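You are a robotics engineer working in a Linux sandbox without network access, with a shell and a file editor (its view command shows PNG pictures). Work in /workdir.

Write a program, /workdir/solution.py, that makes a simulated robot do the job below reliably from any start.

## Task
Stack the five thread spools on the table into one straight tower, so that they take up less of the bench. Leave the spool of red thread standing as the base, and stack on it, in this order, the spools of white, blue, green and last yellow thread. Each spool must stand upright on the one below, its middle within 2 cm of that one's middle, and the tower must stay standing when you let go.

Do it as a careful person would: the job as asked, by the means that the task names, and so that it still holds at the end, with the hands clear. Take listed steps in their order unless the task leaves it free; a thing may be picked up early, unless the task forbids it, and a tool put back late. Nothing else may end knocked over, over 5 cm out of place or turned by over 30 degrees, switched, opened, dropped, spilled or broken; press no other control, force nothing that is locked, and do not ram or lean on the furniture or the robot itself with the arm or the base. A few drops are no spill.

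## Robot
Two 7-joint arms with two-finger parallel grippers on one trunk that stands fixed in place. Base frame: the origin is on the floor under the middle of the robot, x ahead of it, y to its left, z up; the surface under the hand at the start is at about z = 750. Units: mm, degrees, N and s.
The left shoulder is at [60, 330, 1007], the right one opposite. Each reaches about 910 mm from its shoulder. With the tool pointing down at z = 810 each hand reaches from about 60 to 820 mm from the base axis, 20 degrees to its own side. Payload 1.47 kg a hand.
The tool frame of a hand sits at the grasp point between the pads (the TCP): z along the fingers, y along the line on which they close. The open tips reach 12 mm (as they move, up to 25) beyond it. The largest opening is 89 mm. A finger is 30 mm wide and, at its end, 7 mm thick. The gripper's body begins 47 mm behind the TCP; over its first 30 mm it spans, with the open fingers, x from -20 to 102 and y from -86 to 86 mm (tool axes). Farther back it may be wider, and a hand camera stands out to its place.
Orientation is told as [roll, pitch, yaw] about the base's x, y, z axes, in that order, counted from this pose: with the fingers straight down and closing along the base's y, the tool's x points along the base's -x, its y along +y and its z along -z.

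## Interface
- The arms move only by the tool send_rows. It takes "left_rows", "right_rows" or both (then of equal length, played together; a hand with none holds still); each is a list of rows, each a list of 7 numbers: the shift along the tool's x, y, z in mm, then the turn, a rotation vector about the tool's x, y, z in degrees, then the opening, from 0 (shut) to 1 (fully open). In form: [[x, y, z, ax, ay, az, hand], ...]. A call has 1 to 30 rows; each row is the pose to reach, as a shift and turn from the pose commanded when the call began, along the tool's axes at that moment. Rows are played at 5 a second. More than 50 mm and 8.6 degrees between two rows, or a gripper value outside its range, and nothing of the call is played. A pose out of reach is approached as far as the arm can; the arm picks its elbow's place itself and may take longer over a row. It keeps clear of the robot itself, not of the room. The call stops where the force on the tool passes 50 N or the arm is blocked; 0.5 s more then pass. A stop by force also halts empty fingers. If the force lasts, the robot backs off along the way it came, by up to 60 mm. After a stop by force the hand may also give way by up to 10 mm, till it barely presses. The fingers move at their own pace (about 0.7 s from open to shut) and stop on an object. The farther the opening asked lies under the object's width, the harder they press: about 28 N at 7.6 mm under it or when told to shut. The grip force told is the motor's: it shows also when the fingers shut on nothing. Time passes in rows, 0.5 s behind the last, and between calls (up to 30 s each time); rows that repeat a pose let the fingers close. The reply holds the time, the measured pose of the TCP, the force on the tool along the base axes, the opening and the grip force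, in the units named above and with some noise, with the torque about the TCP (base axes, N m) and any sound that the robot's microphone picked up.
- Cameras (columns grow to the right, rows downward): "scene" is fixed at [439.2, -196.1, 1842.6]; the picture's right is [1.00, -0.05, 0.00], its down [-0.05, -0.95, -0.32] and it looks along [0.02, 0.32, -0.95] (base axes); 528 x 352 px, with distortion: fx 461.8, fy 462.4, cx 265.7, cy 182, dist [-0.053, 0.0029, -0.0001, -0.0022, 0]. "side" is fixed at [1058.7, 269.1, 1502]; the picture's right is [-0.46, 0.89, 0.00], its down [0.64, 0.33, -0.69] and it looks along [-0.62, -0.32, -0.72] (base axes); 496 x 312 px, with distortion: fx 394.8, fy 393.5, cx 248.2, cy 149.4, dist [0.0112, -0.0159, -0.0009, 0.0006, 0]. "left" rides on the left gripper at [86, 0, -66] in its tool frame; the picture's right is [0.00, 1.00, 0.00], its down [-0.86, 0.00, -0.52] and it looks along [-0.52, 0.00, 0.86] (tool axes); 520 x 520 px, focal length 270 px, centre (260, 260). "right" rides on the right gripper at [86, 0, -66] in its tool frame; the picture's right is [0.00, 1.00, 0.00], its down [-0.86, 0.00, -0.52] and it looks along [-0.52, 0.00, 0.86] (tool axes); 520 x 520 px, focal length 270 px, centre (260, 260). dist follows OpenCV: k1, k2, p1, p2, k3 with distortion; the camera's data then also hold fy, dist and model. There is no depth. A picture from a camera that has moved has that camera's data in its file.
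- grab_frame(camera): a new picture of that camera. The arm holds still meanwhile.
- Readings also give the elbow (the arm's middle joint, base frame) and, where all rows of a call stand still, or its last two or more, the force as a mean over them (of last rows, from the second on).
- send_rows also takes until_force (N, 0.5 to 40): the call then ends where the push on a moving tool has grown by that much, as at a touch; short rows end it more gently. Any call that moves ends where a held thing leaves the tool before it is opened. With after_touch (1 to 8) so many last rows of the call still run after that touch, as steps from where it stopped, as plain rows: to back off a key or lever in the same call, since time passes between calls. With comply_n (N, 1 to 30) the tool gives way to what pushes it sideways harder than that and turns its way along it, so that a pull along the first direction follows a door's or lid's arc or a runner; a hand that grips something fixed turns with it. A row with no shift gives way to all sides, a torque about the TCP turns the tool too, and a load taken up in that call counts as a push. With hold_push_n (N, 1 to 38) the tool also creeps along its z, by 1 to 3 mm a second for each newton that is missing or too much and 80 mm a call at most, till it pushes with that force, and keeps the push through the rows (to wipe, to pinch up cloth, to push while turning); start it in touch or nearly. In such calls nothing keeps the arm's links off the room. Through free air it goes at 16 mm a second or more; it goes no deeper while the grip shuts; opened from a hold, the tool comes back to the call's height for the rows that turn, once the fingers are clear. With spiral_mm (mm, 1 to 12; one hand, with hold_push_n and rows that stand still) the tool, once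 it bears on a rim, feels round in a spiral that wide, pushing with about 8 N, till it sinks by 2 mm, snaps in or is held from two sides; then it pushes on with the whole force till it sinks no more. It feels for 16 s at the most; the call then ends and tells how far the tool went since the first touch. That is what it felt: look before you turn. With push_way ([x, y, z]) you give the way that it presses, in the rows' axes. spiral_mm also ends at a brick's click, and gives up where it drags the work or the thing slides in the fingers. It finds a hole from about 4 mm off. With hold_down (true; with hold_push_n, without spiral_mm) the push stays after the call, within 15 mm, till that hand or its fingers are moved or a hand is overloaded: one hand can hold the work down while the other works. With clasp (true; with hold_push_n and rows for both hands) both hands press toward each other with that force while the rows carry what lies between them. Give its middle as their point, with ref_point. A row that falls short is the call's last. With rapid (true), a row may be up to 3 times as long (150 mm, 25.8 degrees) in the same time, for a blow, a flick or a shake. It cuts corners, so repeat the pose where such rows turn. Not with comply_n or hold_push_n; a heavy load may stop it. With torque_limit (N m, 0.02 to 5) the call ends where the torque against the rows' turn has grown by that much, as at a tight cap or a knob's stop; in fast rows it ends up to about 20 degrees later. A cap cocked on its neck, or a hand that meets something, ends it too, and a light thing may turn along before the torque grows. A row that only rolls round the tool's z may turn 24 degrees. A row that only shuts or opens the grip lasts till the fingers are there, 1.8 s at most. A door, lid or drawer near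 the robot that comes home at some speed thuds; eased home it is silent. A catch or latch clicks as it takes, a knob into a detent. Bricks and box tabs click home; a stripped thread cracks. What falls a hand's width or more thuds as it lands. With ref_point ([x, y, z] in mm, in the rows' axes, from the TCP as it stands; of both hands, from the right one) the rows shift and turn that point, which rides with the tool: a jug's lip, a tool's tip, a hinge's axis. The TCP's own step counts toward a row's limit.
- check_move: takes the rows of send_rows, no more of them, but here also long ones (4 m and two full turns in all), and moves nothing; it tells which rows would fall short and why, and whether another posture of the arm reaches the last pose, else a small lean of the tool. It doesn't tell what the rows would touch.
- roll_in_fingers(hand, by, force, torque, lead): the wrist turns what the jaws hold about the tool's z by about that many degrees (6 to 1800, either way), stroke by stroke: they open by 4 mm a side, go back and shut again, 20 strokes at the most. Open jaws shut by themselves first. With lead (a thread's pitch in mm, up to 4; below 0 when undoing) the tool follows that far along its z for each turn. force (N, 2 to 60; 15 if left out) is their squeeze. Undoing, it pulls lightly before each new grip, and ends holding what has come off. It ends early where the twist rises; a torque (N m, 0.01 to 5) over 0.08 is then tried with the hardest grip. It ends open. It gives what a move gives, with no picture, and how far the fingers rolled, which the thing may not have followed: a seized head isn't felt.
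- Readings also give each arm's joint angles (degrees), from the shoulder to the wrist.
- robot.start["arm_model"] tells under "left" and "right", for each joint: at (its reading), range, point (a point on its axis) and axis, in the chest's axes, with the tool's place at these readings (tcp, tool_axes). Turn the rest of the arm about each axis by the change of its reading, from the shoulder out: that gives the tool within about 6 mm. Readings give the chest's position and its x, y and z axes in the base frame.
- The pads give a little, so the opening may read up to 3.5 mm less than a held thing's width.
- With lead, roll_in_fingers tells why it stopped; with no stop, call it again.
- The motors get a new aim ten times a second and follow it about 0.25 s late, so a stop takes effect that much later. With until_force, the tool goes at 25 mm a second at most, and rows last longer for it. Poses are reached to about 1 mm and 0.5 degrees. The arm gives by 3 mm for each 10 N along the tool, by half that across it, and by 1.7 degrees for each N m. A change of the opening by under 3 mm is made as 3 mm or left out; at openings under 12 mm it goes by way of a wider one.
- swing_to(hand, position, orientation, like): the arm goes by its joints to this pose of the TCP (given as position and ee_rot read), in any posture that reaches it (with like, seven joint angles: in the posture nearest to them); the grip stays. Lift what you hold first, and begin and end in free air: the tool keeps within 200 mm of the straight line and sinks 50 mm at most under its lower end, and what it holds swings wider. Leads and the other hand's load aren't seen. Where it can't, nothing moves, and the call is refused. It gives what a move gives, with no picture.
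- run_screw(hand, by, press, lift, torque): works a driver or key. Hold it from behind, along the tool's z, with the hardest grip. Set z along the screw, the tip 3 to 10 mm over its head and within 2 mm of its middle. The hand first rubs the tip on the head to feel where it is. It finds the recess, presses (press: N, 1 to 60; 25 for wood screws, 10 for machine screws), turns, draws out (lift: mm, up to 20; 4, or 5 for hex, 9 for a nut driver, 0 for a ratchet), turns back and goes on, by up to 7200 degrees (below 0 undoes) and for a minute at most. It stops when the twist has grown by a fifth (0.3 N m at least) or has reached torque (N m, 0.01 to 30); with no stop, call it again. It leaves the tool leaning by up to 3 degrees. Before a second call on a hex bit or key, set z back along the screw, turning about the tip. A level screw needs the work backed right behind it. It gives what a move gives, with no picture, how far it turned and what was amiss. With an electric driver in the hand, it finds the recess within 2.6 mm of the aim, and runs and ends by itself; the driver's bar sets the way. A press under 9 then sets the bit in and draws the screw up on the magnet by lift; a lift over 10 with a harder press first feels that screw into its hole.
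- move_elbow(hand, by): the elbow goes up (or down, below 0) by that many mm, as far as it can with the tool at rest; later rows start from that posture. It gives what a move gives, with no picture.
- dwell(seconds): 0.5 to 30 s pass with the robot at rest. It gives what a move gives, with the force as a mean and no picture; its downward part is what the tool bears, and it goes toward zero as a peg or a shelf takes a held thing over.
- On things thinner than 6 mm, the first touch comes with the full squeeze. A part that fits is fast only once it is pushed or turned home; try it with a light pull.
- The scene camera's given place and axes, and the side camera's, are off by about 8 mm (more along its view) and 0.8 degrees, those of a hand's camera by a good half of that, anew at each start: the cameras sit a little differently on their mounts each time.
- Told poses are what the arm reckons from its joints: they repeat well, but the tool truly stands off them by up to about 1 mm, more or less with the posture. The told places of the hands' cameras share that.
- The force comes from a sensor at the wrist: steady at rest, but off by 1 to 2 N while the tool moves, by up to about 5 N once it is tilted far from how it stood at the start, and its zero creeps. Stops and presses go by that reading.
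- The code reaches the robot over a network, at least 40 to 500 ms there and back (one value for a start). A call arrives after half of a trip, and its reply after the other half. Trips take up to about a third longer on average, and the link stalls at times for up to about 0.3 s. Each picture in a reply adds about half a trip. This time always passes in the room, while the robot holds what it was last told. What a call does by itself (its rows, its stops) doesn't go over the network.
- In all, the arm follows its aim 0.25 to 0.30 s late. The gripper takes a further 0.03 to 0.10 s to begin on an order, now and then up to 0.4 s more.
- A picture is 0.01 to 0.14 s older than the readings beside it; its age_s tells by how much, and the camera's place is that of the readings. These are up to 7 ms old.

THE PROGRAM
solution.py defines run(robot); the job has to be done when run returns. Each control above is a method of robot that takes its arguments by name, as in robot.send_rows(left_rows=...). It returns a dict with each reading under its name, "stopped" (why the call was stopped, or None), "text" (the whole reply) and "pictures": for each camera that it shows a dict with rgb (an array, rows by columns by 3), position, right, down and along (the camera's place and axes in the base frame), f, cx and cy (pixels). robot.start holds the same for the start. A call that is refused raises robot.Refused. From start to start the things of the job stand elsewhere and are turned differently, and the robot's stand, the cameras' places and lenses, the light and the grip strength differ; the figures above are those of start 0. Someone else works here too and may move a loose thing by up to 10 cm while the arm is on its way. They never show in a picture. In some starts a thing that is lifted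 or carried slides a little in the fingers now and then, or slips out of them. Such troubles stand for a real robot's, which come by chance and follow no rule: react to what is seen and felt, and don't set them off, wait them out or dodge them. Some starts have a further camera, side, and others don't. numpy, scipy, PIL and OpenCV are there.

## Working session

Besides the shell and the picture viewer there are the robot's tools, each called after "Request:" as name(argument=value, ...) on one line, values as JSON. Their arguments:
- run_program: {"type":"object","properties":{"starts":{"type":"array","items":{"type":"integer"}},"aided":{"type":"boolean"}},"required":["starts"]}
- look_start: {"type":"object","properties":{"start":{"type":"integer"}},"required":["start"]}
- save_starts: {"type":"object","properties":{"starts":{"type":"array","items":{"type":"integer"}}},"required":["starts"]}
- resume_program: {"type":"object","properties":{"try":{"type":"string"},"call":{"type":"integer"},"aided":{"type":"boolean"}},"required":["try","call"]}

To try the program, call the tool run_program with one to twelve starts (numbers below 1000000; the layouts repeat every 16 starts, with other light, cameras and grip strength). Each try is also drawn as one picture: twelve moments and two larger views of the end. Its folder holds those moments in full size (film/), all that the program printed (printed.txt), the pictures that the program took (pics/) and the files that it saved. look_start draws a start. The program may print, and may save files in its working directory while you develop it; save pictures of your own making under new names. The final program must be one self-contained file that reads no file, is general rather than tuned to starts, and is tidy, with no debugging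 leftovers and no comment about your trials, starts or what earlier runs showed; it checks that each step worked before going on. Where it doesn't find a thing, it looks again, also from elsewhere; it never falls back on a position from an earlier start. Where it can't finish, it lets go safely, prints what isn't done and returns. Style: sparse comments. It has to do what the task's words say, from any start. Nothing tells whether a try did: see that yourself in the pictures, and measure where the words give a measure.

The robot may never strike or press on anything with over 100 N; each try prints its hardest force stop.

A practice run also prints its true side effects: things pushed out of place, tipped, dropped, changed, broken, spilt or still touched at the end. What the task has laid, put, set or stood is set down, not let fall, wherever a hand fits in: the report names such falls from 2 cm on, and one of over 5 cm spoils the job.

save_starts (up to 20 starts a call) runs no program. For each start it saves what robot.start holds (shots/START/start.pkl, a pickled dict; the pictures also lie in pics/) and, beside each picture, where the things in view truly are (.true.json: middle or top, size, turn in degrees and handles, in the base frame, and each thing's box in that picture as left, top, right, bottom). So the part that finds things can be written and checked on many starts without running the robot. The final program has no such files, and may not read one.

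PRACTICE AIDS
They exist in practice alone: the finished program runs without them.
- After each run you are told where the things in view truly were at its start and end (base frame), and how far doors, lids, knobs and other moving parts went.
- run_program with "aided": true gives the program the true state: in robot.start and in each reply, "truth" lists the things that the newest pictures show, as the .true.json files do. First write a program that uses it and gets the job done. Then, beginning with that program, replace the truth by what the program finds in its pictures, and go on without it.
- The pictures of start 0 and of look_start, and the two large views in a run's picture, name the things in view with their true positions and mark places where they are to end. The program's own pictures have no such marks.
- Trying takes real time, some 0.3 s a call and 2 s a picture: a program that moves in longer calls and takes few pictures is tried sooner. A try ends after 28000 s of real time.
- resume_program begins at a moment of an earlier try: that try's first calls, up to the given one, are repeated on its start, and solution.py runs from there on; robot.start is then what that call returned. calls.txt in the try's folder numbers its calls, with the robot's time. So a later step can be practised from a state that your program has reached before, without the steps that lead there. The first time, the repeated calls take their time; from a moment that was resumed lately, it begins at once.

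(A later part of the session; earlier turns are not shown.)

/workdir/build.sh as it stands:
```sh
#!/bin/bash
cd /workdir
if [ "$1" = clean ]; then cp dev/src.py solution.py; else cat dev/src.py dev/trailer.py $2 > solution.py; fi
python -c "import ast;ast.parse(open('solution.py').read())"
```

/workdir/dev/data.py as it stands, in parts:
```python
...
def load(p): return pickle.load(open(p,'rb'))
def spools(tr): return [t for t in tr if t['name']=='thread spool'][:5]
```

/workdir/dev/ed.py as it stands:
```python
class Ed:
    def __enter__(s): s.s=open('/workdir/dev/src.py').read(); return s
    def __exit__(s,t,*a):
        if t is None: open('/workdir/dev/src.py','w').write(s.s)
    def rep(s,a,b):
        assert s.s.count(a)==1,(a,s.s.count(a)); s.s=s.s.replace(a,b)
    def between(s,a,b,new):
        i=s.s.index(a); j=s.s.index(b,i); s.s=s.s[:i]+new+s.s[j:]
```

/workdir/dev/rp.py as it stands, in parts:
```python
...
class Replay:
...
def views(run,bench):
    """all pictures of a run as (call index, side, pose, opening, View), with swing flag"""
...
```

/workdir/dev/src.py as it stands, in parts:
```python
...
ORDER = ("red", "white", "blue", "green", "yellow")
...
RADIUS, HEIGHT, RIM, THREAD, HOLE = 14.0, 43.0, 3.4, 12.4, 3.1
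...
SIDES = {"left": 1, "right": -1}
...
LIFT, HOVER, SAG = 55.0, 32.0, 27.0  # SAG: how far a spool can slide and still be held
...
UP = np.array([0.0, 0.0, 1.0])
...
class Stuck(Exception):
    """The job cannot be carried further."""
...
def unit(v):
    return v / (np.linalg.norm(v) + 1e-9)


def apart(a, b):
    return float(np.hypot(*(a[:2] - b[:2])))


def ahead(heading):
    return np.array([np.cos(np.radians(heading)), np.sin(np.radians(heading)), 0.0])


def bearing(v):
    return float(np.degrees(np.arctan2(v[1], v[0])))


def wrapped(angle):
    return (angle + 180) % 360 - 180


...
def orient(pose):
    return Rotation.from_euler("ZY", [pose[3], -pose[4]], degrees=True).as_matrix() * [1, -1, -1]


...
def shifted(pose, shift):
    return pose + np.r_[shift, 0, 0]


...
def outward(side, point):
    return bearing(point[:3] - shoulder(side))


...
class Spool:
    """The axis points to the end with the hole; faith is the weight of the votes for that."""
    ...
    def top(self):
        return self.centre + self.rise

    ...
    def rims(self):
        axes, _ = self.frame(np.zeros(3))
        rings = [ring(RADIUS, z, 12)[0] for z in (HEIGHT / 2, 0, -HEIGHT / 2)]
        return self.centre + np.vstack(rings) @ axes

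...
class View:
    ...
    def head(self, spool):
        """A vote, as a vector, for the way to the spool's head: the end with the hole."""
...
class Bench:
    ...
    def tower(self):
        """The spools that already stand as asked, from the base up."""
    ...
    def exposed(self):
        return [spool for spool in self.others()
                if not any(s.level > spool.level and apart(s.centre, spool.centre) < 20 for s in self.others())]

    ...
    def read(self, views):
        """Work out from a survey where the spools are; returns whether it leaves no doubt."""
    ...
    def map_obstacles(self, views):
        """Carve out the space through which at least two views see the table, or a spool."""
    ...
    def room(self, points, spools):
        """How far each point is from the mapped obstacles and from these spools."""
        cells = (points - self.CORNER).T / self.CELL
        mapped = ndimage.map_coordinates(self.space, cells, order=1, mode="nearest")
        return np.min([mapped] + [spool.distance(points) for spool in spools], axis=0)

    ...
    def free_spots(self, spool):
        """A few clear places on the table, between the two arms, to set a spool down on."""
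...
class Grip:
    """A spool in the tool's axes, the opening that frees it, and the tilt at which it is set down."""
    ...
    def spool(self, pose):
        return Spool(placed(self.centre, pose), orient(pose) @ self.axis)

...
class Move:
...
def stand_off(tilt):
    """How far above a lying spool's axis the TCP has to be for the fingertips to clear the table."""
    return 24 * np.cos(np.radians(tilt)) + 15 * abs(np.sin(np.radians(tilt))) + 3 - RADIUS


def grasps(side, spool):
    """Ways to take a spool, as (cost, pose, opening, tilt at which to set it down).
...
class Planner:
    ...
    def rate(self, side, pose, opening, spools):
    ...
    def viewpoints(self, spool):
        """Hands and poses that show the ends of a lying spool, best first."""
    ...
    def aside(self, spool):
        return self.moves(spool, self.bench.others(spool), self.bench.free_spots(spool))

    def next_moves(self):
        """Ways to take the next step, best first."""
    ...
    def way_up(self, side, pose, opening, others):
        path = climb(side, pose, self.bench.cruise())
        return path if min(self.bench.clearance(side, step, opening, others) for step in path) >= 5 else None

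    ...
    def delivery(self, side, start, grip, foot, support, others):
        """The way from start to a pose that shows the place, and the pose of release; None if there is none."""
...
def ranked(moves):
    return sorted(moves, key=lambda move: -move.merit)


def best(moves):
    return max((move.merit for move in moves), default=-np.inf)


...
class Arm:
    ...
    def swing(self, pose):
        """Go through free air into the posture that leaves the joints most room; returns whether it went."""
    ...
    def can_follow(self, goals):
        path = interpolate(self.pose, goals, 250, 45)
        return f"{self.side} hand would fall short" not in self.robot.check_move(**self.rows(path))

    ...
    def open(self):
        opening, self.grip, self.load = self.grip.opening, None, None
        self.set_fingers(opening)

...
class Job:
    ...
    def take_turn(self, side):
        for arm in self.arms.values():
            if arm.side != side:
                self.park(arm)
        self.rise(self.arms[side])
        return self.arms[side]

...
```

View /workdir/m1.png

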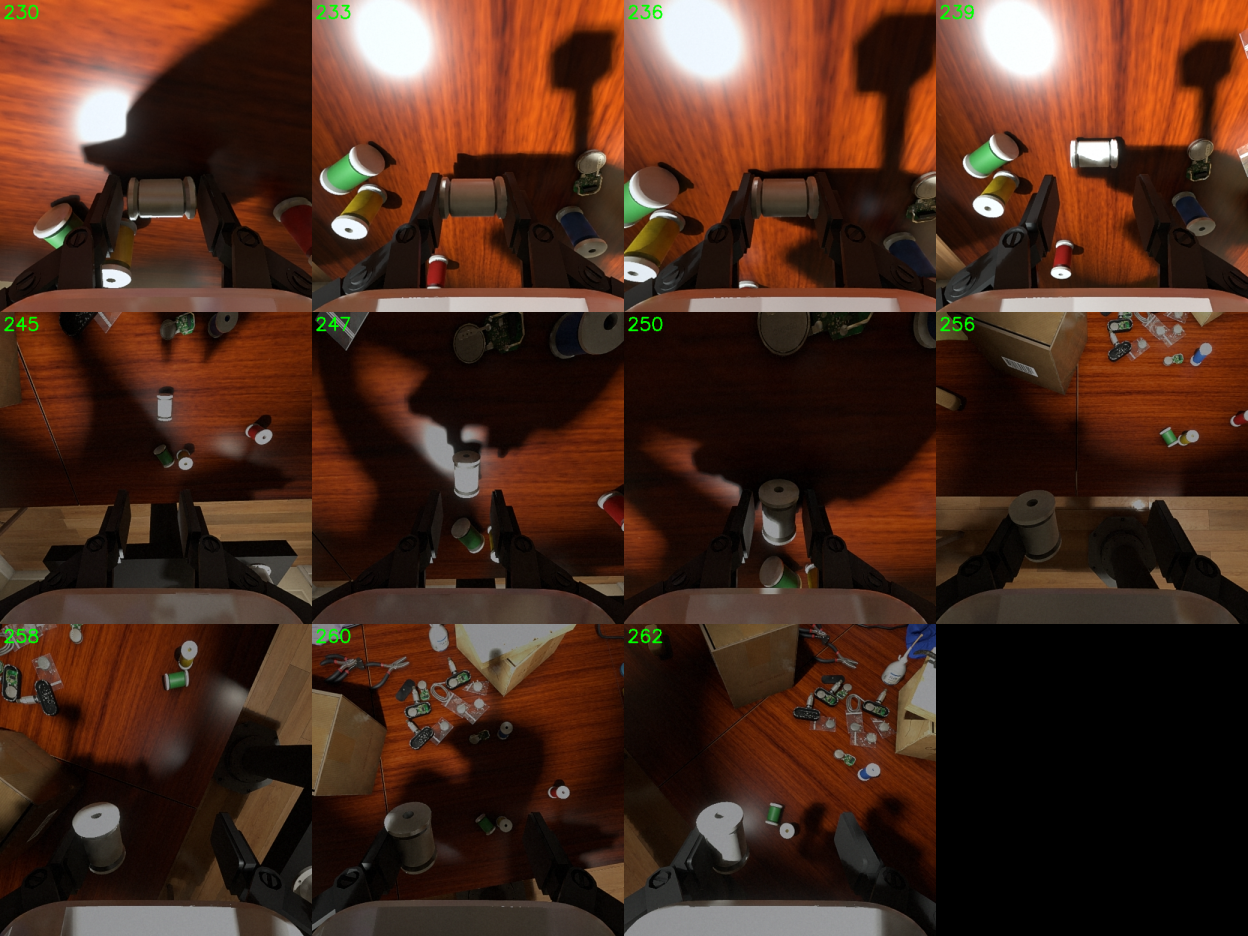

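```bash
cd /workdir; python - <<'E'
import pickle,glob,numpy as np
from scipy.spatial.transform import Rotation as R
for f in sorted(glob.glob('runs/*/tap.pkl')):
    d=pickle.load(open(f,'rb')); out=[]; prev={'left':89,'right':89}; last=None
    for i,(n,kw,o,ref) in enumerate(d['log']):
        if n!='send_rows' or ref: continue
        s='left' if 'left_rows' in kw else 'right'; r=kw[s+'_rows']; op=round(r[-1][6]*89)
        if op==0 and prev[s]!=0:
            z=o[s+'_position'][2]; ax=R.from_euler('xyz',o[s+'_ee_rot'],degrees=True).as_matrix()@np.diag([-1,1,-1]); t=np.degrees(np.arctan2(ax[2,0],-ax[2,2]))
            out.append(f"{'L' if prev[s]==40 else 'E' if prev[s]==56 else ''}{t:.0f}:{o[s+'_opening']:.1f}"); k=0
        elif op==0 and prev[s]==0 and o[s+'_opening']<20 and not out[-1].endswith(')'): out[-1]+=f"(X{o[s+'_opening']:.0f},z{o[s+'_position'][2]:.0f})"
        prev[s]=op
    print(f[5:-8],' '.join(out))
    del d
E
```

```text
008_start0 0:27.3 -0:27.3 -0:27.3 20:27.3
008_start11 10:27.1 20:27.1 -0:26.7 30:27.1
008_start7 
008_start8 0:27.2(X0,z859) -0:27.2 0:27.2 0:27.2 20:27.2 48:27.2 0:27.2 20:27.2
009_start1 0:27.1 0:27.1 -0:27.1 30:27.1 10:27.1
009_start2 10:27.2 0:27.2 10:27.2 10:26.8 10:27.2 0:26.8
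009_start7 0:26.6 0:27.4 10:26.6 L60:27.4 -0:27.4 0:27.4 0:27.4
010_start3 20:27.2
010_start4 48:27.3 30:27.3 E0:43.2 L60:27.3 40:27.3 20:27.3 30:27.3 30:27.3 30:27.3
010_start6 48:27.2 40:27.2(X0,z838) E0:42.8 L-30:27.5(X0,z841) 0:27.2 40:27.2 0:27.2(X0,z945) 10:26.8 30:27.2
010_start7 -0:26.6 -0:27.4 10:26.6 L60:27.8 0:27.4 -0:27.4 0:27.4
011_start100 48:27.2 40:27.2 20:27.2 30:27.2 30:27.2 30:27.2
011_start101 20:27.2 10:27.2 0:26.8 20:27.2
011_start105 0:27.3 0:27.3 10:27.3(X0,z918) 0:27.3 10:27.3(X0,z932) E-0:42.9 L60:27.7 10:27.3
011_start106 30:27.3 10:27.3 0:27.3 10:27.3
011_start108 20:27.3 10:27.3 20:27.3 0:27.3
011_start109 20:27.2 20:27.2 48:27.2(X0,z946) L-30:27.6(X0,z921) L-30:27.6(X0,z841) L-30:27.6 30:27.2 30:27.2
011_start110 30:27.2 30:26.9 30:27.2(X0,z860) 30:27.2 40:27.2
011_start111 30:27.3 30:26.7 30:27.3 30:27.3
012_start0 60:27.5 L60:27.3 60:27.5 L-30:27.5 0:27.3 -0:27.3 0:27.3 20:27.3
012_start11 60:27.7 L60:27.7 60:27.7 L60:27.7(X0,z838) L-30:27.7 0:27.1(X0,z860) 0:27.1(X0,z858) L-30:27.7(X0,z842) E20:43.2(X8,z812) L60:27.7(X0,z834) L60:27.7 -0:27.1 20:26.7 -0:26.7 30:27.1
012_start3 60:27.6 L-30:27.6 60:27.6 L-30:27.6 20:27.2(X0,z846) 20:27.2 20:27.2 20:27.2 20:27.2
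012_start8 0:27.2(X0,z824) -0:27.2 0:27.2 0:27.2 0:27.2 0:27.2 0:27.2 0:27.2(X4,z818) E0:42.8 L0:16.4
```

```bash
cd /workdir; cp dev/src.py dev/src_v3.py; python - <<'E'
import sys; sys.path.insert(0,'dev')
from ed import Ed
with Ed() as e:
    e.between('def grasps(side, spool):','class Planner:','''def headings(side, spool):
    """Headings at which a spool can be taken, each with its angle to a lying spool's axis."""
    out = outward(side, spool.centre)
    if spool.standing:
        return [(out + turn, None) for turn in range(-120, 121, 15)]
    turns = [(wrapped(bearing(spool.axis) + angle - out), angle) for angle in (0, 90, 180, 270)]
    return [(out + turn, angle) for turn, angle in turns if abs(turn) <= 150]


def plain_grasps(side, spool):
    """Ways to take a spool, as (cost, pose, opening, tilt at which to set it down). The pads always meet a flange."""
    for heading, angle in headings(side, spool):
        if spool.standing:
            for tilt in (0, 10, 20, 30, 40, 48, 58):
                yield 0.25 * tilt, np.r_[spool.centre + 12.5 * UP, heading, tilt], 44, tilt
            continue
        offsets, heights, opening = ((0, -10, 10), (0, 11), 56) if angle % 180 else ((-18, 18), (0, 4), 40)
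        for tilt, offset, higher in product((0, 20, 40, 55), offsets, heights):
            point = spool.centre + offset * ahead(heading) + (stand_off(tilt) + higher) * UP
            yield 0.1 * (tilt + abs(offset) + higher), np.r_[point, heading, tilt], opening, tilt


def turning_grasps(side, spool):
    """Grasps for a quarter turn, which stands a lying spool up or lays one down that is on its head."""
    for heading, angle in headings(side, spool):
        if spool.standing:
            for tilt, then in ((60, -30), (-30, 60)):
                point = spool.centre + 18 * UP - np.sign(tilt) * stand_off(then) * ahead(heading)
                yield 0, np.r_[point, heading, tilt], 44, then
        elif angle % 180 == 0:
            tilt, then = (60, -30) if angle else (-30, 60)
            yield 0, np.r_[spool.centre + 18 * spool.axis + stand_off(tilt) * UP, heading, tilt], 40, then


''')
    e.rep('''class Planner:
    def __init__(self, bench):
        self.bench = bench
        self.troubles = []
''','''class Planner:
    IDEAL = 30  # the merit of a pose with plenty of room

    def __init__(self, bench):
        self.bench = bench
        self.troubles, self.eases = [], {}
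''')
    e.between('    def picks(self, spool, others):','    def viewpoints(self','''    def picks(self, spool, others, grasps=plain_grasps):
        picks = []
        for side in SIDES:
            for cost, pose, opening, tilt in grasps(side, spool):
                merit = self.rate(side, pose, opening, others)
                if merit > -np.inf:
                    axes = orient(pose)
                    grip = Grip((spool.centre - pose[:3]) @ axes, spool.axis @ axes, opening, tilt)
                    picks.append(Move(merit - cost, side, spool, pose, grip))
        return ranked(picks)

    def ease(self, spool, others):
        """The merit of the best grasp for the quarter turn that a spool still needs."""
        if spool.upright:
            return self.IDEAL
        key = *spool.centre.round(), *spool.axis.round(2)
        if key not in self.eases:
            self.eases[key] = max(best(self.picks(spool, others, turning_grasps)), -self.IDEAL)
        return self.eases[key]

    def release(self, side, grip, foot, others):
        """The merit and pose of the best way to set a held spool down, with an eye to its next turn."""
        def merit(pose):
            rating = self.rate(side, pose, grip.opening, others)
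            return rating if rating == -np.inf else rating + self.ease(grip.spool(pose), others) - self.IDEAL

        others = [spool for spool in others if apart(spool.centre, foot) > RADIUS]
        poses = [grip.pose(foot, outward(side, foot) + turn) for turn in range(-120, 121, 15)]
        return max(zip(map(merit, poses), poses), key=lambda t: t[0])

    def moves(self, spool, others, feet, support=None, grasps=plain_grasps):
        moves, releases = [], {}
        for pick, foot in product(self.picks(spool, others, grasps), feet):
            key = pick.side, pick.grip.tilt, *pick.grip.axis.round(2), *foot
            if key not in releases:
                releases[key] = self.release(pick.side, pick.grip, foot, others)[0]
            if releases[key] > -np.inf:
                moves.append(replace(pick, merit=pick.merit + releases[key] - self.IDEAL, foot=foot, support=support))
        return ranked(moves)[:20]

''')
    e.rep('''    def aside(self, spool):
        return self.moves(spool, self.bench.others(spool), self.bench.free_spots(spool))
''','''    def aside(self, spool):
        spots = [spot for spot in self.bench.free_spots(spool) if apart(spot, spool.centre) > 40]
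        return self.moves(spool, self.bench.others(spool), spots)

    def righting(self, spool):
        """Quarter turns toward upright, and moves to where there is clearly more room for one."""
        others = self.bench.others(spool)
        options = self.moves(spool, others, self.bench.free_spots(spool), grasps=turning_grasps)
        here = self.ease(spool, others)
        for move in self.aside(spool):
            options.append(replace(move, merit=move.merit - (10 if move.merit > here + 10 else 100)))
        return ranked(options)
''')
    e.rep('''        bench, tower = self.bench, self.bench.tower()
        wanted =''','''        bench, tower, self.eases = self.bench, self.bench.tower(), {}
        wanted =''')
    e.rep('''        else:
            yield from self.aside(wanted)
''','''        else:
            yield from self.aside(wanted) if wanted.upright else self.righting(wanted)
''')
E
cat dev/p1.py
```

```text
import sys; sys.path[:0]=['/workdir/dev']
from s1 import *
for run in sys.argv[1:]:
    r=Replay(run); b=Bench(); V=views(run,b)[:10]; print(run,b.read(V)); b.map_obstacles(V); P=Planner(b)
    for step in range(10):
        if len(b.tower())==5: break
        t0=time.time(); d=None
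        for i,m in enumerate(P.next_moves()):
            o=b.others(m.spool); d=P.way_up(m.side,m.grasp,m.grip.opening,o) and P.delivery(m.side,m.grasp,m.grip,m.foot,m.support,o)
            if d: break
        if not d: print('   NO MOVES'); break
        n=[n for n,s in b.spools.items() if s is m.spool][0]
        print(f'   {n:6} {m.side:5} #{i} merit {m.merit:.0f}',m.grasp,'->',d[1],'carry',round(d[0][0][2]),'' if m.support else 'ASIDE',f'{time.time()-t0:.1f}s')
        b.spools[n]=Spool(m.foot+m.spool.rise,hues=m.spool.hues)
```

```bash
cd /workdir; python - <<'E'
import sys; sys.path.insert(0,'dev')
from ed import Ed
with Ed() as e:
    e.rep("        self.space = self.elbow_room = None\n","        self.space = self.elbow_room = self.base_place = None\n")
    e.rep('''            self.pile = self.tower()
''','''            self.pile = self.tower()
        if self.pile:
            self.base_place = self.pile[0].centre - self.pile[0].rise
''')
    e.rep('''        options = self.moves(spool, others, self.bench.free_spots(spool), grasps=turning_grasps)
        here = self.ease(spool, others)
''','''        options = self.moves(spool, others, self.bench.free_spots(spool), grasps=turning_grasps)
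        place = self.bench.base_place
        if spool is self.bench.spools.get(ORDER[0]) and place is not None:  # a fallen base goes back to its place
            if self.bench.room(Spool(place + HEIGHT / 2 * UP).rims(), others).min() > 8:
                options += [replace(move, merit=move.merit + 15)
                            for move in self.moves(spool, others, [place], grasps=turning_grasps)]
        here = self.ease(spool, others)
''')
E
cat > dev/p2.py <<'E'
"""Offline: plan the righting of lying / inverted spools at random places."""
import sys; sys.path[:0]=['/workdir/dev']
from rp import *
rng=np.random.default_rng(1)
for run in sys.argv[1:]:
    r=Replay(run); b=Bench(); V=views(run,b)[:10]; b.read(V); b.map_obstacles(V); P=Planner(b); base=dict(b.spools); res=[]; T=0
    for trial in range(8):
        b.spools=dict(base); red=base['red']; k=int(rng.integers(1,5))
        for i in range(1,k): b.spools[ORDER[i]]=Spool(red.centre+i*HEIGHT*UP)
        n=ORDER[k]
        while True:
            c=(red.centre+base[n].centre)/2+rng.normal(0,70,3); s=Spool(np.r_[c[:2],764.],ahead(rng.uniform(0,360))) if trial>1 else Spool(np.r_[c[:2],771.5],-UP)
            i,j=((c[:2]-b.CORNER[:2])/5).astype(int)
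            if b.room(s.rims(),b.others(b.spools[n])).min()>1 and b.elbow_room[i,j]>10: break
        b.spools[n]=s; seq=f'{k}{"L" if trial>1 else "I"}:'
        for step in range(8):
            if len(b.tower())>k: break
            t0=time.time(); d=None
            for i,m in enumerate(P.next_moves()):
                o=b.others(m.spool); d=P.way_up(m.side,m.grasp,m.grip.opening,o) and P.delivery(m.side,m.grasp,m.grip,m.foot,m.support,o)
                if d: break
            T=max(T,time.time()-t0)
            if not d: seq+=f' NONE{s.centre[:2].round()}'; break
            nn=[x for x,s in b.spools.items() if s is m.spool][0]; L=m.grip.spool(d[1])
            b.spools[nn]=Spool(m.foot+L.rise,unit(L.axis*(UP if L.standing else 1-UP)))
            seq+=f" {'' if nn==n else nn[0]}{'S' if m.support else 'T' if m.grip.tilt!=m.grasp[4] else 'a'}{m.merit:.0f}"
        res.append(seq)
    print(run[4:],f'{T:.0f}s',' | '.join(res),flush=True)
E
nproc; for r in 012_start8 012_start11 012_start3 012_start0 011_start100 011_start101 011_start105 011_start106 011_start108 011_start109 011_start110 011_start111 009_start1 009_start2 009_start7 010_start6; do echo $r; done | OMP_NUM_THREADS=1 xargs -P 4 -n 1 python dev/p2.py
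```

```text
2
start0 3s 2I: T26 T26 S30 | 3I: T26 T26 S30 | 2L: T27 S30 | 2L: T26 S30 | 4L: T26 S30 | 1L: a5 T28 S30 | 1L: a15 T28 S30 | 3L: T27 S30
start3 4s 2I: T27 T28 S25 | 3I: T21 T29 S25 | 2L: T27 S25 | 2L: T29 S25 | 4L: T26 S25 | 1L: a14 T28 S25 | 1L: a15 T28 S25 | 3L: T25 S25
start11 4s 2I: a9 T27 T27 S30 | 3I: T23 T28 S30 | 2L: T26 S30 | 2L: T27 S30 | 3L: a13 T27 S30 | 1L: a-11 T28 S30 | 4L: NONE[721.  70.] | 2L: T17 S30
start8 5s 2I: T13 T14 S30 | 3I: T21 T26 S30 | 2L: a13 T26 S28 | 2L: a1 T26 S28 | 4L: a6 T27 S30 | 1L: a14 T27 S28 | 1L: a8 T26 S28 | 3L: T28 S30
start100 3s 2I: T18 T25 ga15 S21 | 3I: NONE[865. 232.] | 2L: T26 ga15 S21 | 2L: T27 ga15 S21 | 4L: T25 S24 | 1L: a15 T26 S19 | 2L: a16 T26 ga15 S21 | 4L: a16 T26 S24
start105 3s 2I: T9 T20 S30 | 3I: T18 T26 S30 | 2L: T19 S30 | 2L: T26 S30 | 4L: NONE[ 623. -105.] | 1L: a13 T26 S30 | 1L: a12 T26 S30 | 3L: T21 S30
start101 4s 2I: T14 T25 S30 | 3I: T26 T26 S30 | 2L: a6 T27 S30 | 2L: T26 S30 | 4L: T25 S30 | 1L: a15 T28 S28 | 1L: a15 T28 S28 | 3L: a15 T27 S30
start106 10s 2I: T18 T25 S28 | 3I: T23 T26 S30 | 2L: a14 T23 S28 | 2L: a13 T24 S28 | 4L: a16 T26 S30 | 1L: a13 T25 S28 | 1L: a12 T13 S30 | 3L: T28 S30
start108 3s 2I: NONE[741. 250.] | 3I: NONE[774. 195.] | 2L: a-20 T19 S29 | 2L: T27 S29 | 4L: T28 S30 | 1L: a13 T25 S28 | 1L: a13 T25 S28 | 3L: a14 T28 S30
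start110 3s 2I: T18 T26 S22 | 3I: T26 T26 S22 | 2L: NONE[804.  59.] | 2L: T27 S22 | 4L: T26 S20 | 1L: a13 T27 S22 | 1L: a11 T26 S22 | 3L: T27 S22
start109 3s 2I: T24 T26 S25 | 3I: T26 T26 S25 | 2L: T27 S25 | 4L: a15 T27 S22 | 2L: a16 T27 S25 | 2L: a13 T26 S25 | 2L: a12 T26 S25 | 3L: T26 S25
start111 3s 2I: NONE[814.  10.] | 3I: T26 T26 S22 | 2L: NONE[782.   7.] | 2L: T25 S22 | 4L: T26 S22 | 1L: a13 T28 S25 | 1L: a9 T27 S25 | 3L: T27 S22
start1 3s 2I: T26 T27 S30 | 3I: T26 T27 S30 | 2L: a17 T27 S30 | 2L: a16 T27 S30 | 4L: T26 S30 | 1L: a14 T28 S30 | 1L: a15 T26 S30 | 3L: T20 S30
start2 4s 2I: T25 T26 S30 | 3I: T25 T26 S30 | 2L: T26 S30 | 2L: T26 S30 | 4L: T26 S30 | 1L: a11 T26 S30 | 1L: a14 T27 S30 | 3L: T27 S30
start7 3s 2I: T24 T25 ga21 S30 | 3I: T24 T26 S30 | 2L: a17 T28 ga21 S30 | 2L: T27 ga21 S30 | 4L: NONE[ 497. -144.] | 1L: T27 S29 | 1L: T28 S29 | 3L: a15 T25 S30
start6 3s 2I: T9 T26 S30 | 3I: T26 T26 S30 | 2L: T25 S30 | 4L: a16 T27 S30 | 2L: T19 S30 | 2L: a13 T27 S30 | 2L: a15 T27 S30 | 3L: T26 S30
```

```bash
cd /workdir; python - <<'E'
import sys; sys.path.insert(0,'dev')
from ed import Ed
with Ed() as e:
    e.rep('''                return

        if tower and wanted.upright:
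''','''                return
        for spool in [wanted, *loose] if len(tower) > 1 else ():  # take the tower down to reach a spool at its foot
            if not self.picks(spool, bench.others(spool)) and self.picks(spool, bench.others(spool, *tower[1:])):
                yield from self.aside(tower[-1])

        if tower and wanted.upright:
''')
    e.rep("        self.space = self.elbow_room = self.base_place = None\n","        self.space = self.elbow_room = self.base_place = None\n        self.slack = 0  # how much of the map's built-in margin may be used up\n")
    e.rep('''order=1, mode="nearest")
''','''order=1, mode="nearest") + self.slack
''')
    e.rep('''                if self.step():
''','''                self.bench.slack = 5 if thorough else 0
                if self.step():
''')
E
cat > dev/p2.py <<'E'
"""Offline: plan the righting of lying / inverted spools at random places."""
import sys; sys.path[:0]=['/workdir/dev']
from rp import *
rng=np.random.default_rng(int(sys.argv[1][-1])+5)
for run in sys.argv[1:]:
    r=Replay(run); b=Bench(); V=views(run,b)[:10]; b.read(V); b.map_obstacles(V); P=Planner(b); base=dict(b.spools); res=[]; T=0; good=0
    for trial in range(14):
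        b.spools=dict(base); red=base['red']; k=int(rng.integers(2,5)); b.slack=0
        for i in range(1,k): b.spools[ORDER[i]]=Spool(red.centre+i*HEIGHT*UP)
        n=ORDER[k]
        while True:
            c=red.centre+rng.normal(0,50 if trial%2 else 130,3); s=Spool(np.r_[c[:2],764.],ahead(rng.uniform(0,360)))
            i,j=((c[:2]-b.CORNER[:2])/5).astype(int)
            if 0<i<190 and 0<j<240 and b.room(s.rims(),b.others(b.spools[n])).min()>0 and b.elbow_room[i,j]>10: break
        b.spools[n]=s; seq=f'{k}:'
        for step in range(14):
            if len(b.tower())>k: break
            t0=time.time(); d=None
            for b.slack in (0,5):
                for i,m in enumerate(P.next_moves()):
                    o=b.others(m.spool); d=P.way_up(m.side,m.grasp,m.grip.opening,o) and P.delivery(m.side,m.grasp,m.grip,m.foot,m.support,o)
                    if d: break
                if d: break
            T=max(T,time.time()-t0)
            if not d: seq+=f' NONE{s.centre[:2].round()}{bearing(s.axis):.0f}'; break
            nn=[x for x,s in b.spools.items() if s is m.spool][0]; L=m.grip.spool(d[1])
            b.spools[nn]=Spool(m.foot+L.rise,unit(L.axis*(UP if L.standing else 1-UP)))
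            seq+=f" {'' if nn==n else nn[0]}{'S' if m.support else 'T' if m.grip.tilt!=m.grasp[4] else 'a'}{m.merit:.0f}{'!' if b.slack else ''}"
        if len(b.tower())>k and step<5 and '!' not in seq: good+=1
        else: res.append(seq)
    print(run[4:],red.centre[:2].round(),f'{T:.0f}s good {good}',' | '.join(res),flush=True)
E
for r in 012_start8 012_start11 012_start3 012_start0 011_start100 011_start101 011_start105 011_start106 011_start108 011_start109 011_start110 011_start111 009_start1 009_start2 009_start7 010_start6; do echo $r; done | OMP_NUM_THREADS=1 timeout 570 xargs -P 2 -n 1 python dev/p2.py
```

```text
start11 [690. 102.] 2s good 10 3: NONE[ 921. -230.]-117 | 3: ba23 a18 bS30 T28 S30 | 3: ba23 a13 bS30 T27 S30 | 4: ga23 ba23 a3 bS30 gS30 T27 S28
start8 [ 635. -175.] 2s good 12 4: ga23 ba23 a17 bS30 gS30 T29 S30 | 3: NONE[ 723. -363.]-26
start0 [607.  79.] 2s good 13 4: NONE[576.  54.]98
start3 [745. -20.] 2s good 14 
start100 [808. 228.] 2s good 8 4: ga15! gS22 ga15! gS22 ga15! gS22 ga15! gS22 ga15! gS22 ga15! gS22 ga15! gS22 | 2: a-10! T26 ga15 S21 | 4: NONE[778. 249.]82 | 3: NONE[901. -32.]-72 | 3: NONE[795. 276.]132 | 4: NONE[777. 225.]-111
start101 [560. 213.] 2s good 14 
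start105 [ 594. -115.] 1s good 14 
start106 [ 608. -112.] 3s good 12 4: NONE[649. -81.]-55 | 2: NONE[653. -89.]-8
start109 [ 813. -160.] 2s good 10 4: ga16 ba16 wa16 a-7 wS25 bS25 gS25 T24 S22 | 4: ga16 ba16 wa16 a15 wS25 bS25 gS25 T26 S22 | 4: NONE[ 955. -240.]-74 | 2: NONE[ 985. -221.]53
start108 [685. 196.] 2s good 12 4: ga23! gS30 ga23! gS30 ga23! gS30 ga23! gS30 ga23! gS30 ga23! gS30 ga23! gS30 | 4: ga23 ba23 wa23 a8 wS29 bS29 gS30 a16 T26 S30
start110 [805.   3.] 2s good 11 4: ga12 ba12 wa12 a-17 wS22 bS22 gS22 T26 S20 | 4: NONE[775.  23.]82 | 4: NONE[774.  -1.]-111
start111 [795.  41.] 2s good 10 3: NONE[1026. -291.]-117 | 3: ba12 wa16 a7 wS25 bS22 T27 S22 | 3: ba12 wa16 a-6 wS25 bS22 T28 S22 | 4: ga12! gS22 ga12! gS22 ga12! gS22 ga12! gS22 ga12! gS22 ga12! gS22 ga12! gS22
start1 [581.  97.] 2s good 13 3: NONE[626.  89.]99
start2 [ 610. -122.] 2s good 14 
start6 [692. 216.] 2s good 11 2: NONE[763. 351.]78 | 2: NONE[747. 246.]105 | 4: NONE[721. 281.]14
start7 [ 461. -157.] 2s good 13 2: wa23 a2 wS29 T25 ga21 S30
```

```bash
cd /workdir; cat > dev/p3.py <<'E'
import sys; sys.path[:0]=['/workdir/dev']
from rp import *
for run,k,x,y,a in [('012_start0',4,576,54,98),('011_start106',2,653,-89,-8),('011_start106',4,649,-81,-55),('009_start1',3,626,89,99),('011_start110',4,775,23,82),('010_start6',2,747,246,105)]:
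    r=Replay(run); b=Bench(); V=views(run,b)[:10]; b.read(V); b.map_obstacles(V); P=Planner(b); red=b.spools['red']
    for i in range(1,k): b.spools[ORDER[i]]=Spool(red.centre+i*HEIGHT*UP)
    s=b.spools[ORDER[k]]=Spool(np.array([x,y,764.]),ahead(a)); t=b.tower()
    print(run,red.centre,[s.centre[:2].round() for s in b.others(*t)])
    for nm,o in (('tower',b.others(s)),('base',b.others(s,*t[1:])),('none',b.others(s,*t))):
        p=P.picks(s,o); print('  ',nm,len(p),[(round(m.merit),m.side[0],m.grasp[3:].round(),P.way_up(m.side,m.grasp,m.grip.opening,o) is not None) for m in p[:3]])
    ms=P.righting(s); print('   moves',len(ms),[(round(m.merit),P.delivery(m.side,m.grasp,m.grip,m.foot,None,b.others(s)) is not None) for m in ms[:4]])
E
python dev/p3.py
```

```text
012_start0 [607.5  78.7 771.5] [array([576.,  54.])]
   tower 8 [(1, 'r', array([ 8., 55.]), False), (0, 'l', array([ 8., 55.]), False), (0, 'r', array([98., 20.]), False)]
   base 44 [(23, 'r', array([8., 0.]), True), (23, 'l', array([8., 0.]), True), (20, 'l', array([-172.,    0.]), True)]
   none 112 [(29, 'r', array([8., 0.]), True), (29, 'l', array([8., 0.]), True), (28, 'r', array([8., 0.]), True)]
   moves 20 [(-10, True), (-12, True), (-12, True), (-13, True)]
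011_start106 [ 608.4 -112.2  771.5] [array([607.,   9.]), array([653., -89.]), array([641., 196.])]
   tower 8 [(24, 'r', array([-8.,  0.]), True), (24, 'r', array([-8.,  0.]), True), (13, 'r', array([172.,   0.]), True)]
   base 23 [(27, 'r', array([-8.,  0.]), True), (27, 'r', array([-8.,  0.]), True), (25, 'l', array([-8., 20.]), True)]
   none 89 [(28, 'r', array([82.,  0.]), True), (27, 'l', array([-8.,  0.]), True), (27, 'r', array([-8.,  0.]), True)]
   moves 14 [(-6, True), (-10, True), (-12, True), (-12, True)]
011_start106 [ 608.4 -112.2  771.5] [array([649., -81.])]
   tower 8 [(0, 'l', array([-55.,  40.]), False), (-1, 'l', array([-55.,  40.]), False), (-2, 'l', array([-55.,  55.]), False)]
   base 54 [(30, 'r', array([35.,  0.]), True), (29, 'r', array([35.,  0.]), True), (29, 'r', array([35.,  0.]), True)]
   none 86 [(30, 'r', array([35.,  0.]), True), (29, 'r', array([35.,  0.]), True), (29, 'r', array([35.,  0.]), True)]
   moves 20 [(-15, True), (-16, True), (-16, True), (-16, True)]
009_start1 [581.2  96.6 771.5] [array([ 752., -118.]), array([626.,  89.])]
   tower 4 [(-2, 'r', array([99., 20.]), False), (-2, 'r', array([99., 20.]), False), (-4, 'l', array([99., 20.]), False)]
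   base 56 [(28, 'l', array([9., 0.]), True), (27, 'l', array([9., 0.]), True), (26, 'r', array([9., 0.]), True)]
   none 102 [(29, 'r', array([9., 0.]), True), (29, 'l', array([9., 0.]), True), (28, 'r', array([9., 0.]), True)]
   moves 12 [(-15, True), (-16, True), (-16, True), (-17, True)]
011_start110 [804.7   2.9 771.5] [array([775.,  23.])]
   tower 4 [(2, 'l', array([-8., 55.]), False), (1, 'r', array([-8., 55.]), False), (1, 'l', array([-8., 55.]), False)]
   base 10 [(15, 'l', array([-8., 20.]), True), (14, 'l', array([-8., 20.]), True), (6, 'l', array([-8., 40.]), True)]
   none 32 [(27, 'l', array([-8., 20.]), True), (26, 'l', array([-8., 20.]), True), (26, 'l', array([-8., 20.]), True)]
   moves 12 [(-10, True), (-10, True), (-10, True), (-11, True)]
010_start6 [692.4 215.6 771.5] [array([576.,  77.]), array([747., 246.]), array([800.,  23.])]
   tower 0 []
   base 0 []
   none 2 [(3, 'l', array([15., 55.]), True), (2, 'l', array([15., 55.]), True)]
   moves 0 []
```

```bash
cd /workdir; python - <<'E'
import sys; sys.path.insert(0,'dev')
from ed import Ed
with Ed() as e:
    e.between('    def next_moves(self):','    def way_up(self','''    def making_room(self, spool, tower, wanted):
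        """Take the tower down to reach a spool at its foot; clear away one that a taller tower would hem in."""
        bench = self.bench
        now = best(self.picks(spool, bench.others(spool)))
        if now < self.TIGHT and best(self.picks(spool, bench.others(spool, *tower[1:]))) > now + 8:
            return self.aside(tower[-1])
        if spool is not wanted and wanted.upright:
            later = best(self.picks(spool, bench.others(spool, wanted) + [Spool(tower[-1].centre + HEIGHT * UP)]))
            if later < self.TIGHT <= now or later < min(16, now - 4):
                return self.aside(spool)
        return []

    def stacking(self, spool, top):
        """Moves onto the tower, and moves that set the spool down first, for a better grasp or the other hand."""
        others = self.bench.others(spool)
        options, detours = self.moves(spool, others, [top.top], top), self.aside(spool)
        if detours:
            foot = detours[0].foot
            then = best(self.moves(Spool(foot + spool.rise), others, [top.top]))
            options += [replace(move, merit=min(move.merit, then) - 10)
                        for move in detours if move.foot is foot and then > -np.inf]
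        return ranked(options)

    def next_moves(self):
        """Ways to take the next step, best first."""
        bench, tower, self.eases = self.bench, self.bench.tower(), {}
        wanted = bench.spools.get(ORDER[len(tower)])
        if not wanted:
            raise Stuck(f"the {ORDER[len(tower)]} spool is nowhere to be seen")
        loose = [spool for spool in bench.exposed() if spool not in tower and spool is not wanted]
        for spool in loose:
            if spool.level > 0:
                yield from self.aside(spool)
                return
        for spool in [wanted, *loose] if tower else ():
            if apart(spool.centre, tower[-1].centre) < 150:
                yield from self.making_room(spool, tower, wanted)
        if not wanted.upright:
            yield from self.righting(wanted)
        else:
            yield from self.stacking(wanted, tower[-1]) if tower else self.aside(wanted)
        for spool in loose:
            if apart(spool.centre, wanted.centre) < 90:
                yield from self.aside(spool)

''')
    e.rep("    IDEAL = 30  # the merit of a pose with plenty of room\n","    IDEAL, TIGHT = 30, 10  # the merits of a pose with plenty of room and of one with hardly any\n")
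    e.rep('''                self.bench.slack = 5 if thorough else 0
''','')
    e.rep('''                if thorough:
                    raise
                print(f"Looking more closely: {doubt}.")
                known, thorough = False, True
''','''                if not thorough:
                    print(f"Looking more closely: {doubt}.")
                    known, thorough = False, True
                elif not self.bench.slack:
                    self.bench.slack = 5
                else:
                    raise
''')
E
sed -i 's/for b.slack in (0,5):/for b.slack in (b.slack,5):/' dev/p2.py
for r in 012_start8 012_start11 012_start3 012_start0 011_start100 011_start101 011_start105 011_start106 011_start108 011_start109 011_start110 011_start111 009_start1 009_start2 009_start7 010_start6; do echo $r; done | OMP_NUM_THREADS=1 timeout 570 xargs -P 2 -n 1 python dev/p2.py
```

```text
start8 [ 635. -175.] 1s good 12 4: ga23 ba23 a17 bS30 gS30 T29 S30 | 3: NONE[ 723. -363.]-26
start11 [690. 102.] 1s good 9 3: NONE[ 921. -230.]-117 | 3: ba23 a18 bS30 T28 S30 | 4: ga23 ba23 wa23 a15 wS30 bS30 gS30 T26 S28 | 3: ba23 a13 bS30 T27 S30 | 4: ga23 ba23 wa23 a23 wS30 bS30 gS30 T28 S28
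start3 [745. -20.] 1s good 14 
start0 [607.  79.] 1s good 12 4: ga23 ba23 a6 bS30 gS30 T28 S30 | 4: ga23 a4 gS30 T24 S30
start100 [808. 228.] 1s good 8 4: ga15! ba15! wa15! wS21! wa15! wS21! wa15! wS21! wa15! wS21! wa15! wS21! wa15! wS21! | 2: a-10! T26! ga15! S21! | 4: NONE[778. 249.]82 | 3: NONE[901. -32.]-72 | 3: NONE[795. 276.]132 | 4: ga15 ba12 wa12 a6 wS19 bS21 gS22 T25 S24
start101 [560. 213.] 1s good 13 3: ba23 wa23 a21 wS30 bS30 T27 S30
start105 [ 594. -115.] 1s good 14 
start106 [ 608. -112.] 3s good 11 4: ga23 ba20 a-3 bS28 gS30 T25 S30 | 3: ba23 a7 bS30 T26 S30 | 2: NONE[653. -89.]-8
start108 [685. 196.] 1s good 11 4: ga23! ba23! wa23! wS30! wa23! wS30! wa23! wS30! wa23! wS30! wa23! wS30! wa23! wS30! | 4: ga23 ba23 wa23 a8 wS29 bS29 gS30 a16 T26 S30 | 4: ga23 ba23 wa23 a18 wS29 bS29 gS30 T26 S30
start109 [ 813. -160.] 1s good 8 4: ga16 ba16 wa16 a-7 wS25 bS25 gS25 T24 S22 | 3: ba16 wa16 a20 wS25 bS25 T28 S25 | 4: ga16 ba16 wa16 a15 wS25 bS25 gS25 T26 S22 | 4: ga16 ba16 wa16 a7 wS25 bS25 gS25 T24 S22 | 4: NONE[ 955. -240.]-74 | 2: NONE[ 985. -221.]53
start110 [805.   3.] 1s good 11 4: ga12 ba12 wa12 a-17 wS22 bS22 gS22 T26 S20 | 4: ga12 ba12 wa12 a11 wS22 bS22 gS22 T26 S20 | 4: ga12 ba12 wa12 a8 wS22 bS22 gS22 T26 S20
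start111 [795.  41.] 1s good 10 3: NONE[1026. -291.]-117 | 3: ba12 wa16 a7 wS25 bS22 T27 S22 | 3: ba12 wa16 a-6 wS25 bS22 T28 S22 | 4: ga12! ba12! wa16! a-8! wS25! bS22! gS22! T25! S22!
start1 [581.  97.] 1s good 13 3: ba23 a15 bS30 T27 S30
start2 [ 610. -122.] 1s good 13 3: ba23 wa20 ya14 wS28 bS30 a12 T26 S30
start6 [692. 216.] 1s good 11 2: NONE[763. 351.]78 | 2: NONE[747. 246.]105 | 4: NONE[721. 281.]14
start7 [ 461. -157.] 1s good 12 2: wa23 ga20 wS30 T25 S30 | 2: wa23 a2 wS29 T25 ga21 S30
```

```bash
cd /workdir; cat > dev/p3.py <<'E'
import sys; sys.path[:0]=['/workdir/dev']
from rp import *
for run,k,x,y,a in [('011_start106',2,653,-89,-8),('011_start106',2,653,-89,172)]:
    r=Replay(run); b=Bench(); V=views(run,b)[:10]; b.read(V); b.map_obstacles(V); P=Planner(b); red=b.spools['red']
    for i in range(1,k): b.spools[ORDER[i]]=Spool(red.centre+i*HEIGHT*UP)
    s=b.spools[ORDER[k]]=Spool(np.array([x,y,764.]),ahead(a)); t=b.tower(); o=b.others(s)
    print(b.free_spots(s), b.room(s.rims(),o).min())
    for m in list(P.next_moves())[:16]: print(round(m.merit),m.side,m.grasp,m.foot,m.grip.tilt,P.way_up(m.side,m.grasp,m.grip.opening,o) is not None,P.delivery(m.side,m.grasp,m.grip,m.foot,None,o) is not None)
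E
python dev/p3.py | head -24
```

```text
[array([710.,   0., 750.]), array([690.,  70., 750.]), array([750., -60., 750.])] 10.955839078627314
-6 right [670.8 -91.5 781.  172.    0. ] [710.   0. 750.] 0 True True
-10 right [670.8 -91.5 777.  172.    0. ] [710.   0. 750.] 0 True True
-12 left [654.4 -79.1 780.7 -98.   20. ] [750. -60. 750.] 20 False True
-12 left [654.4 -79.1 780.7 -98.   20. ] [710.   0. 750.] 20 False True
-12 right [654.4 -79.1 780.7 -98.   20. ] [750. -60. 750.] 20 False True
-13 left [654.4 -79.1 780.7 -98.   20. ] [690.  70. 750.] 20 False True
-13 left [654.4 -79.1 791.7 -98.   20. ] [750. -60. 750.] 20 False True
-13 left [654.4 -79.1 791.7 -98.   20. ] [710.   0. 750.] 20 False True
-13 right [654.4 -79.1 791.7 -98.   20. ] [750. -60. 750.] 20 False True
-14 right [654.4 -79.1 780.7 -98.   20. ] [710.   0. 750.] 20 False True
-14 left [654.4 -79.1 791.7 -98.   20. ] [690.  70. 750.] 20 False True
-15 right [654.4 -79.1 791.7 -98.   20. ] [710.   0. 750.] 20 False True
-16 right [654.4 -79.1 780.7 -98.   20. ] [690.  70. 750.] 20 False True
-18 right [654.4 -79.1 791.7 -98.   20. ] [690.  70. 750.] 20 False True
[array([710.,   0., 750.]), array([690.,  70., 750.]), array([750., -60., 750.])] 10.955839078627314
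-10 left [654.4 -79.1 780.7 -98.   20. ] [750. -60. 750.] 20 False True
-11 left [654.4 -79.1 791.7 -98.   20. ] [750. -60. 750.] 20 False True
-12 left [654.4 -79.1 780.7 -98.   20. ] [710.   0. 750.] 20 False True
-13 left [654.4 -79.1 791.7 -98.   20. ] [710.   0. 750.] 20 False True
-14 right [654.4 -79.1 780.7 -98.   20. ] [750. -60. 750.] 20 False True
-14 right [654.4 -79.1 780.7 -98.   20. ] [710.   0. 750.] 20 False True
-15 right [654.4 -79.1 791.7 -98.   20. ] [750. -60. 750.] 20 False True
-15 right [654.4 -79.1 791.7 -98.   20. ] [710.   0. 750.] 20 False True
```

```bash
cd /workdir; python - <<'E'
import sys; sys.path.insert(0,'dev')
from ed import Ed
with Ed() as e:
    e.rep("return ranked(moves)[:20]","return ranked(moves)")
    e.rep("while len(spots) < 3 and","while len(spots) < 5 and")
    e.between('''        for move in moves:
            side, others = move.side''','''    def pick(self, move):''','''        refused = []
        for move in moves:
            side, others = move.side, self.bench.others(move.spool)
            if sum(other.side == side and other.spool is move.spool for other in refused) >= 10:
                continue
            way_up = self.planner.way_up(side, move.grasp, move.grip.opening, others)
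            delivery = way_up and self.planner.delivery(side, move.grasp, move.grip, move.foot, move.support, others)
            if not delivery:
                continue
            arm, (path, release) = self.take_turn(side), delivery
            if arm.swing(way_up[-1]) and arm.can_follow([move.grasp, *path, release, shifted(release, LIFT * UP)]):
                return move
            refused.append(move)
            self.planner.troubles.append((side, move.grasp))
        raise Stuck("the next spool cannot be reached without risk")

''')
E
for r in 012_start8 012_start11 011_start106 011_start108 009_start7 010_start6; do echo $r; done | OMP_NUM_THREADS=1 timeout 570 xargs -P 2 -n 1 python dev/p2.py;  for r in 012_start8 012_start11 012_start3 012_start0 011_start100 011_start101 011_start105 011_start106 011_start108 011_start109 011_start110 011_start111 009_start1 009_start2 009_start7 010_start6; do echo $r; done | OMP_NUM_THREADS=1 timeout 570 xargs -P 2 -n 1 python dev/p1.py | awk '/start/{printf "\n%s",$1} /merit/{printf " | %s %s %s %s%s",substr($1,1,1),substr($2,1,1),$3,$5,(/ASIDE/?"A":"")} /NO MOVES/{printf " NONE"}'
```

```text
start8 [ 635. -175.] 2s good 12 4: ga23 ba23 a17 bS30 gS30 T29 S30 | 3: NONE[ 723. -363.]-26
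start11 [690. 102.] 2s good 9 3: NONE[ 921. -230.]-117 | 3: ba23 a19 bS30 T28 S30 | 4: ga23 ba23 wa23 a18 wS30 bS30 gS30 T28 S28 | 3: ba23 a13 bS30 T29 S30 | 4: ga23 ba23 wa23 a23 wS30 bS30 gS30 T28 S28
start106 [ 608. -112.] 1s good 12 4: ga23 ba20 a-3 bS28 gS30 T25 S30 | 3: ba23 a7 bS30 T26 S30
start108 [685. 196.] 2s good 11 4: ga23! ba23! wa23! wS30! wa23! wS30! wa23! wS30! wa23! wS30! wa23! wS30! wa23! wS30! | 4: ga23 ba23 wa23 a8 wS29 bS29 gS30 a16 T28 S30 | 4: ga23 ba23 wa23 a18 wS29 bS29 gS30 T27 S30
start6 [692. 216.] 2s good 11 2: NONE[763. 351.]78 | 2: NONE[747. 246.]105 | 4: NONE[721. 281.]14
start7 [ 461. -157.] 2s good 12 2: wa23 ga20 wS30 T26 S30 | 2: wa23 a2 wS29 T26 ga21 S30

012_start8 | w r #0 30 | b l #0 11 | g r #0 30 | y r #0 30
012_start11 | w l #0 28 | b r #0 21 | g l #0 29 | y r #0 21
012_start0 | w l #0 30 | b l #0 30 | g l #0 30 | y l #0 20
012_start3 | w l #0 25 | b l #0 25 | g l #0 25 | y r #0 25
011_start101 | w l #0 25 | b r #0 28 | g l #0 30 | y r #0 25
011_start100 | w r #0 8A | w l #0 19 | g l #0 15A | b l #0 21 | g l #0 22 | y l #0 22
011_start106 | w l #0 18 | b l #0 25 | g r #0 30 | y l #0 28
011_start105 | w r #0 30 | b l #0 27 | g l #0 28 | y l #0 28
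011_start108 | w l #0 24 | b l #0 21 | g l #0 27 | y l #0 30
011_start109 | w r #0 25 | b r #0 25 | g r #0 18 | y r #0 22
011_start110 | w l #0 22 | b l #0 22 | g l #0 22 | y l #0 20
011_start111 | w r #0 22 | b l #0 22 | g l #0 22 | y l #0 22
009_start1 | w l #0 30 | b r #0 30 | g l #0 22 | y r #0 28
009_start2 | w l #0 27 | y r #0 27A | b r #0 28 | g l #0 28 | y r #0 30
009_start7 | w r #0 29 | g r #0 21A | b l #0 28 | g l #0 30 | y l #0 30
010_start6 | w r #0 20 | b l #0 18 | g l #0 30 | y l #0 22
```

```bash
cd /workdir; cat > dev/foot.py <<'E'


_state = {"done": False}
_next0, _room0 = Planner.next_moves, Planner.making_room


def _next_foot(self):
    b = self.bench
    if not _state["done"]:
        _state["done"] = True
        red, y = b.spools["red"], b.spools["yellow"]
        if red.centre[1] > 0:
            feet = [red.centre - red.rise + 44 * ahead(a) for a in range(0, 360, 45)]
            yield from self.moves(y, b.others(y), feet, grasps=turning_grasps)
        else:
            b.base_place = red.centre - red.rise
            yield from self.moves(red, b.others(red), [p for p in b.free_spots(red) if apart(p, red.centre) > 70], grasps=turning_grasps)
    yield from _next0(self)


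def _room_foot(self, spool, tower, wanted):
    if len(tower) == 4:
        _state["free"] = True
    return _room0(self, spool, tower, wanted) if _state.get("free") or spool.standing else []


Planner.next_moves, Planner.making_room = _next_foot, _room_foot
E
./build.sh debug dev/foot.py
```

```text
(no output)
```

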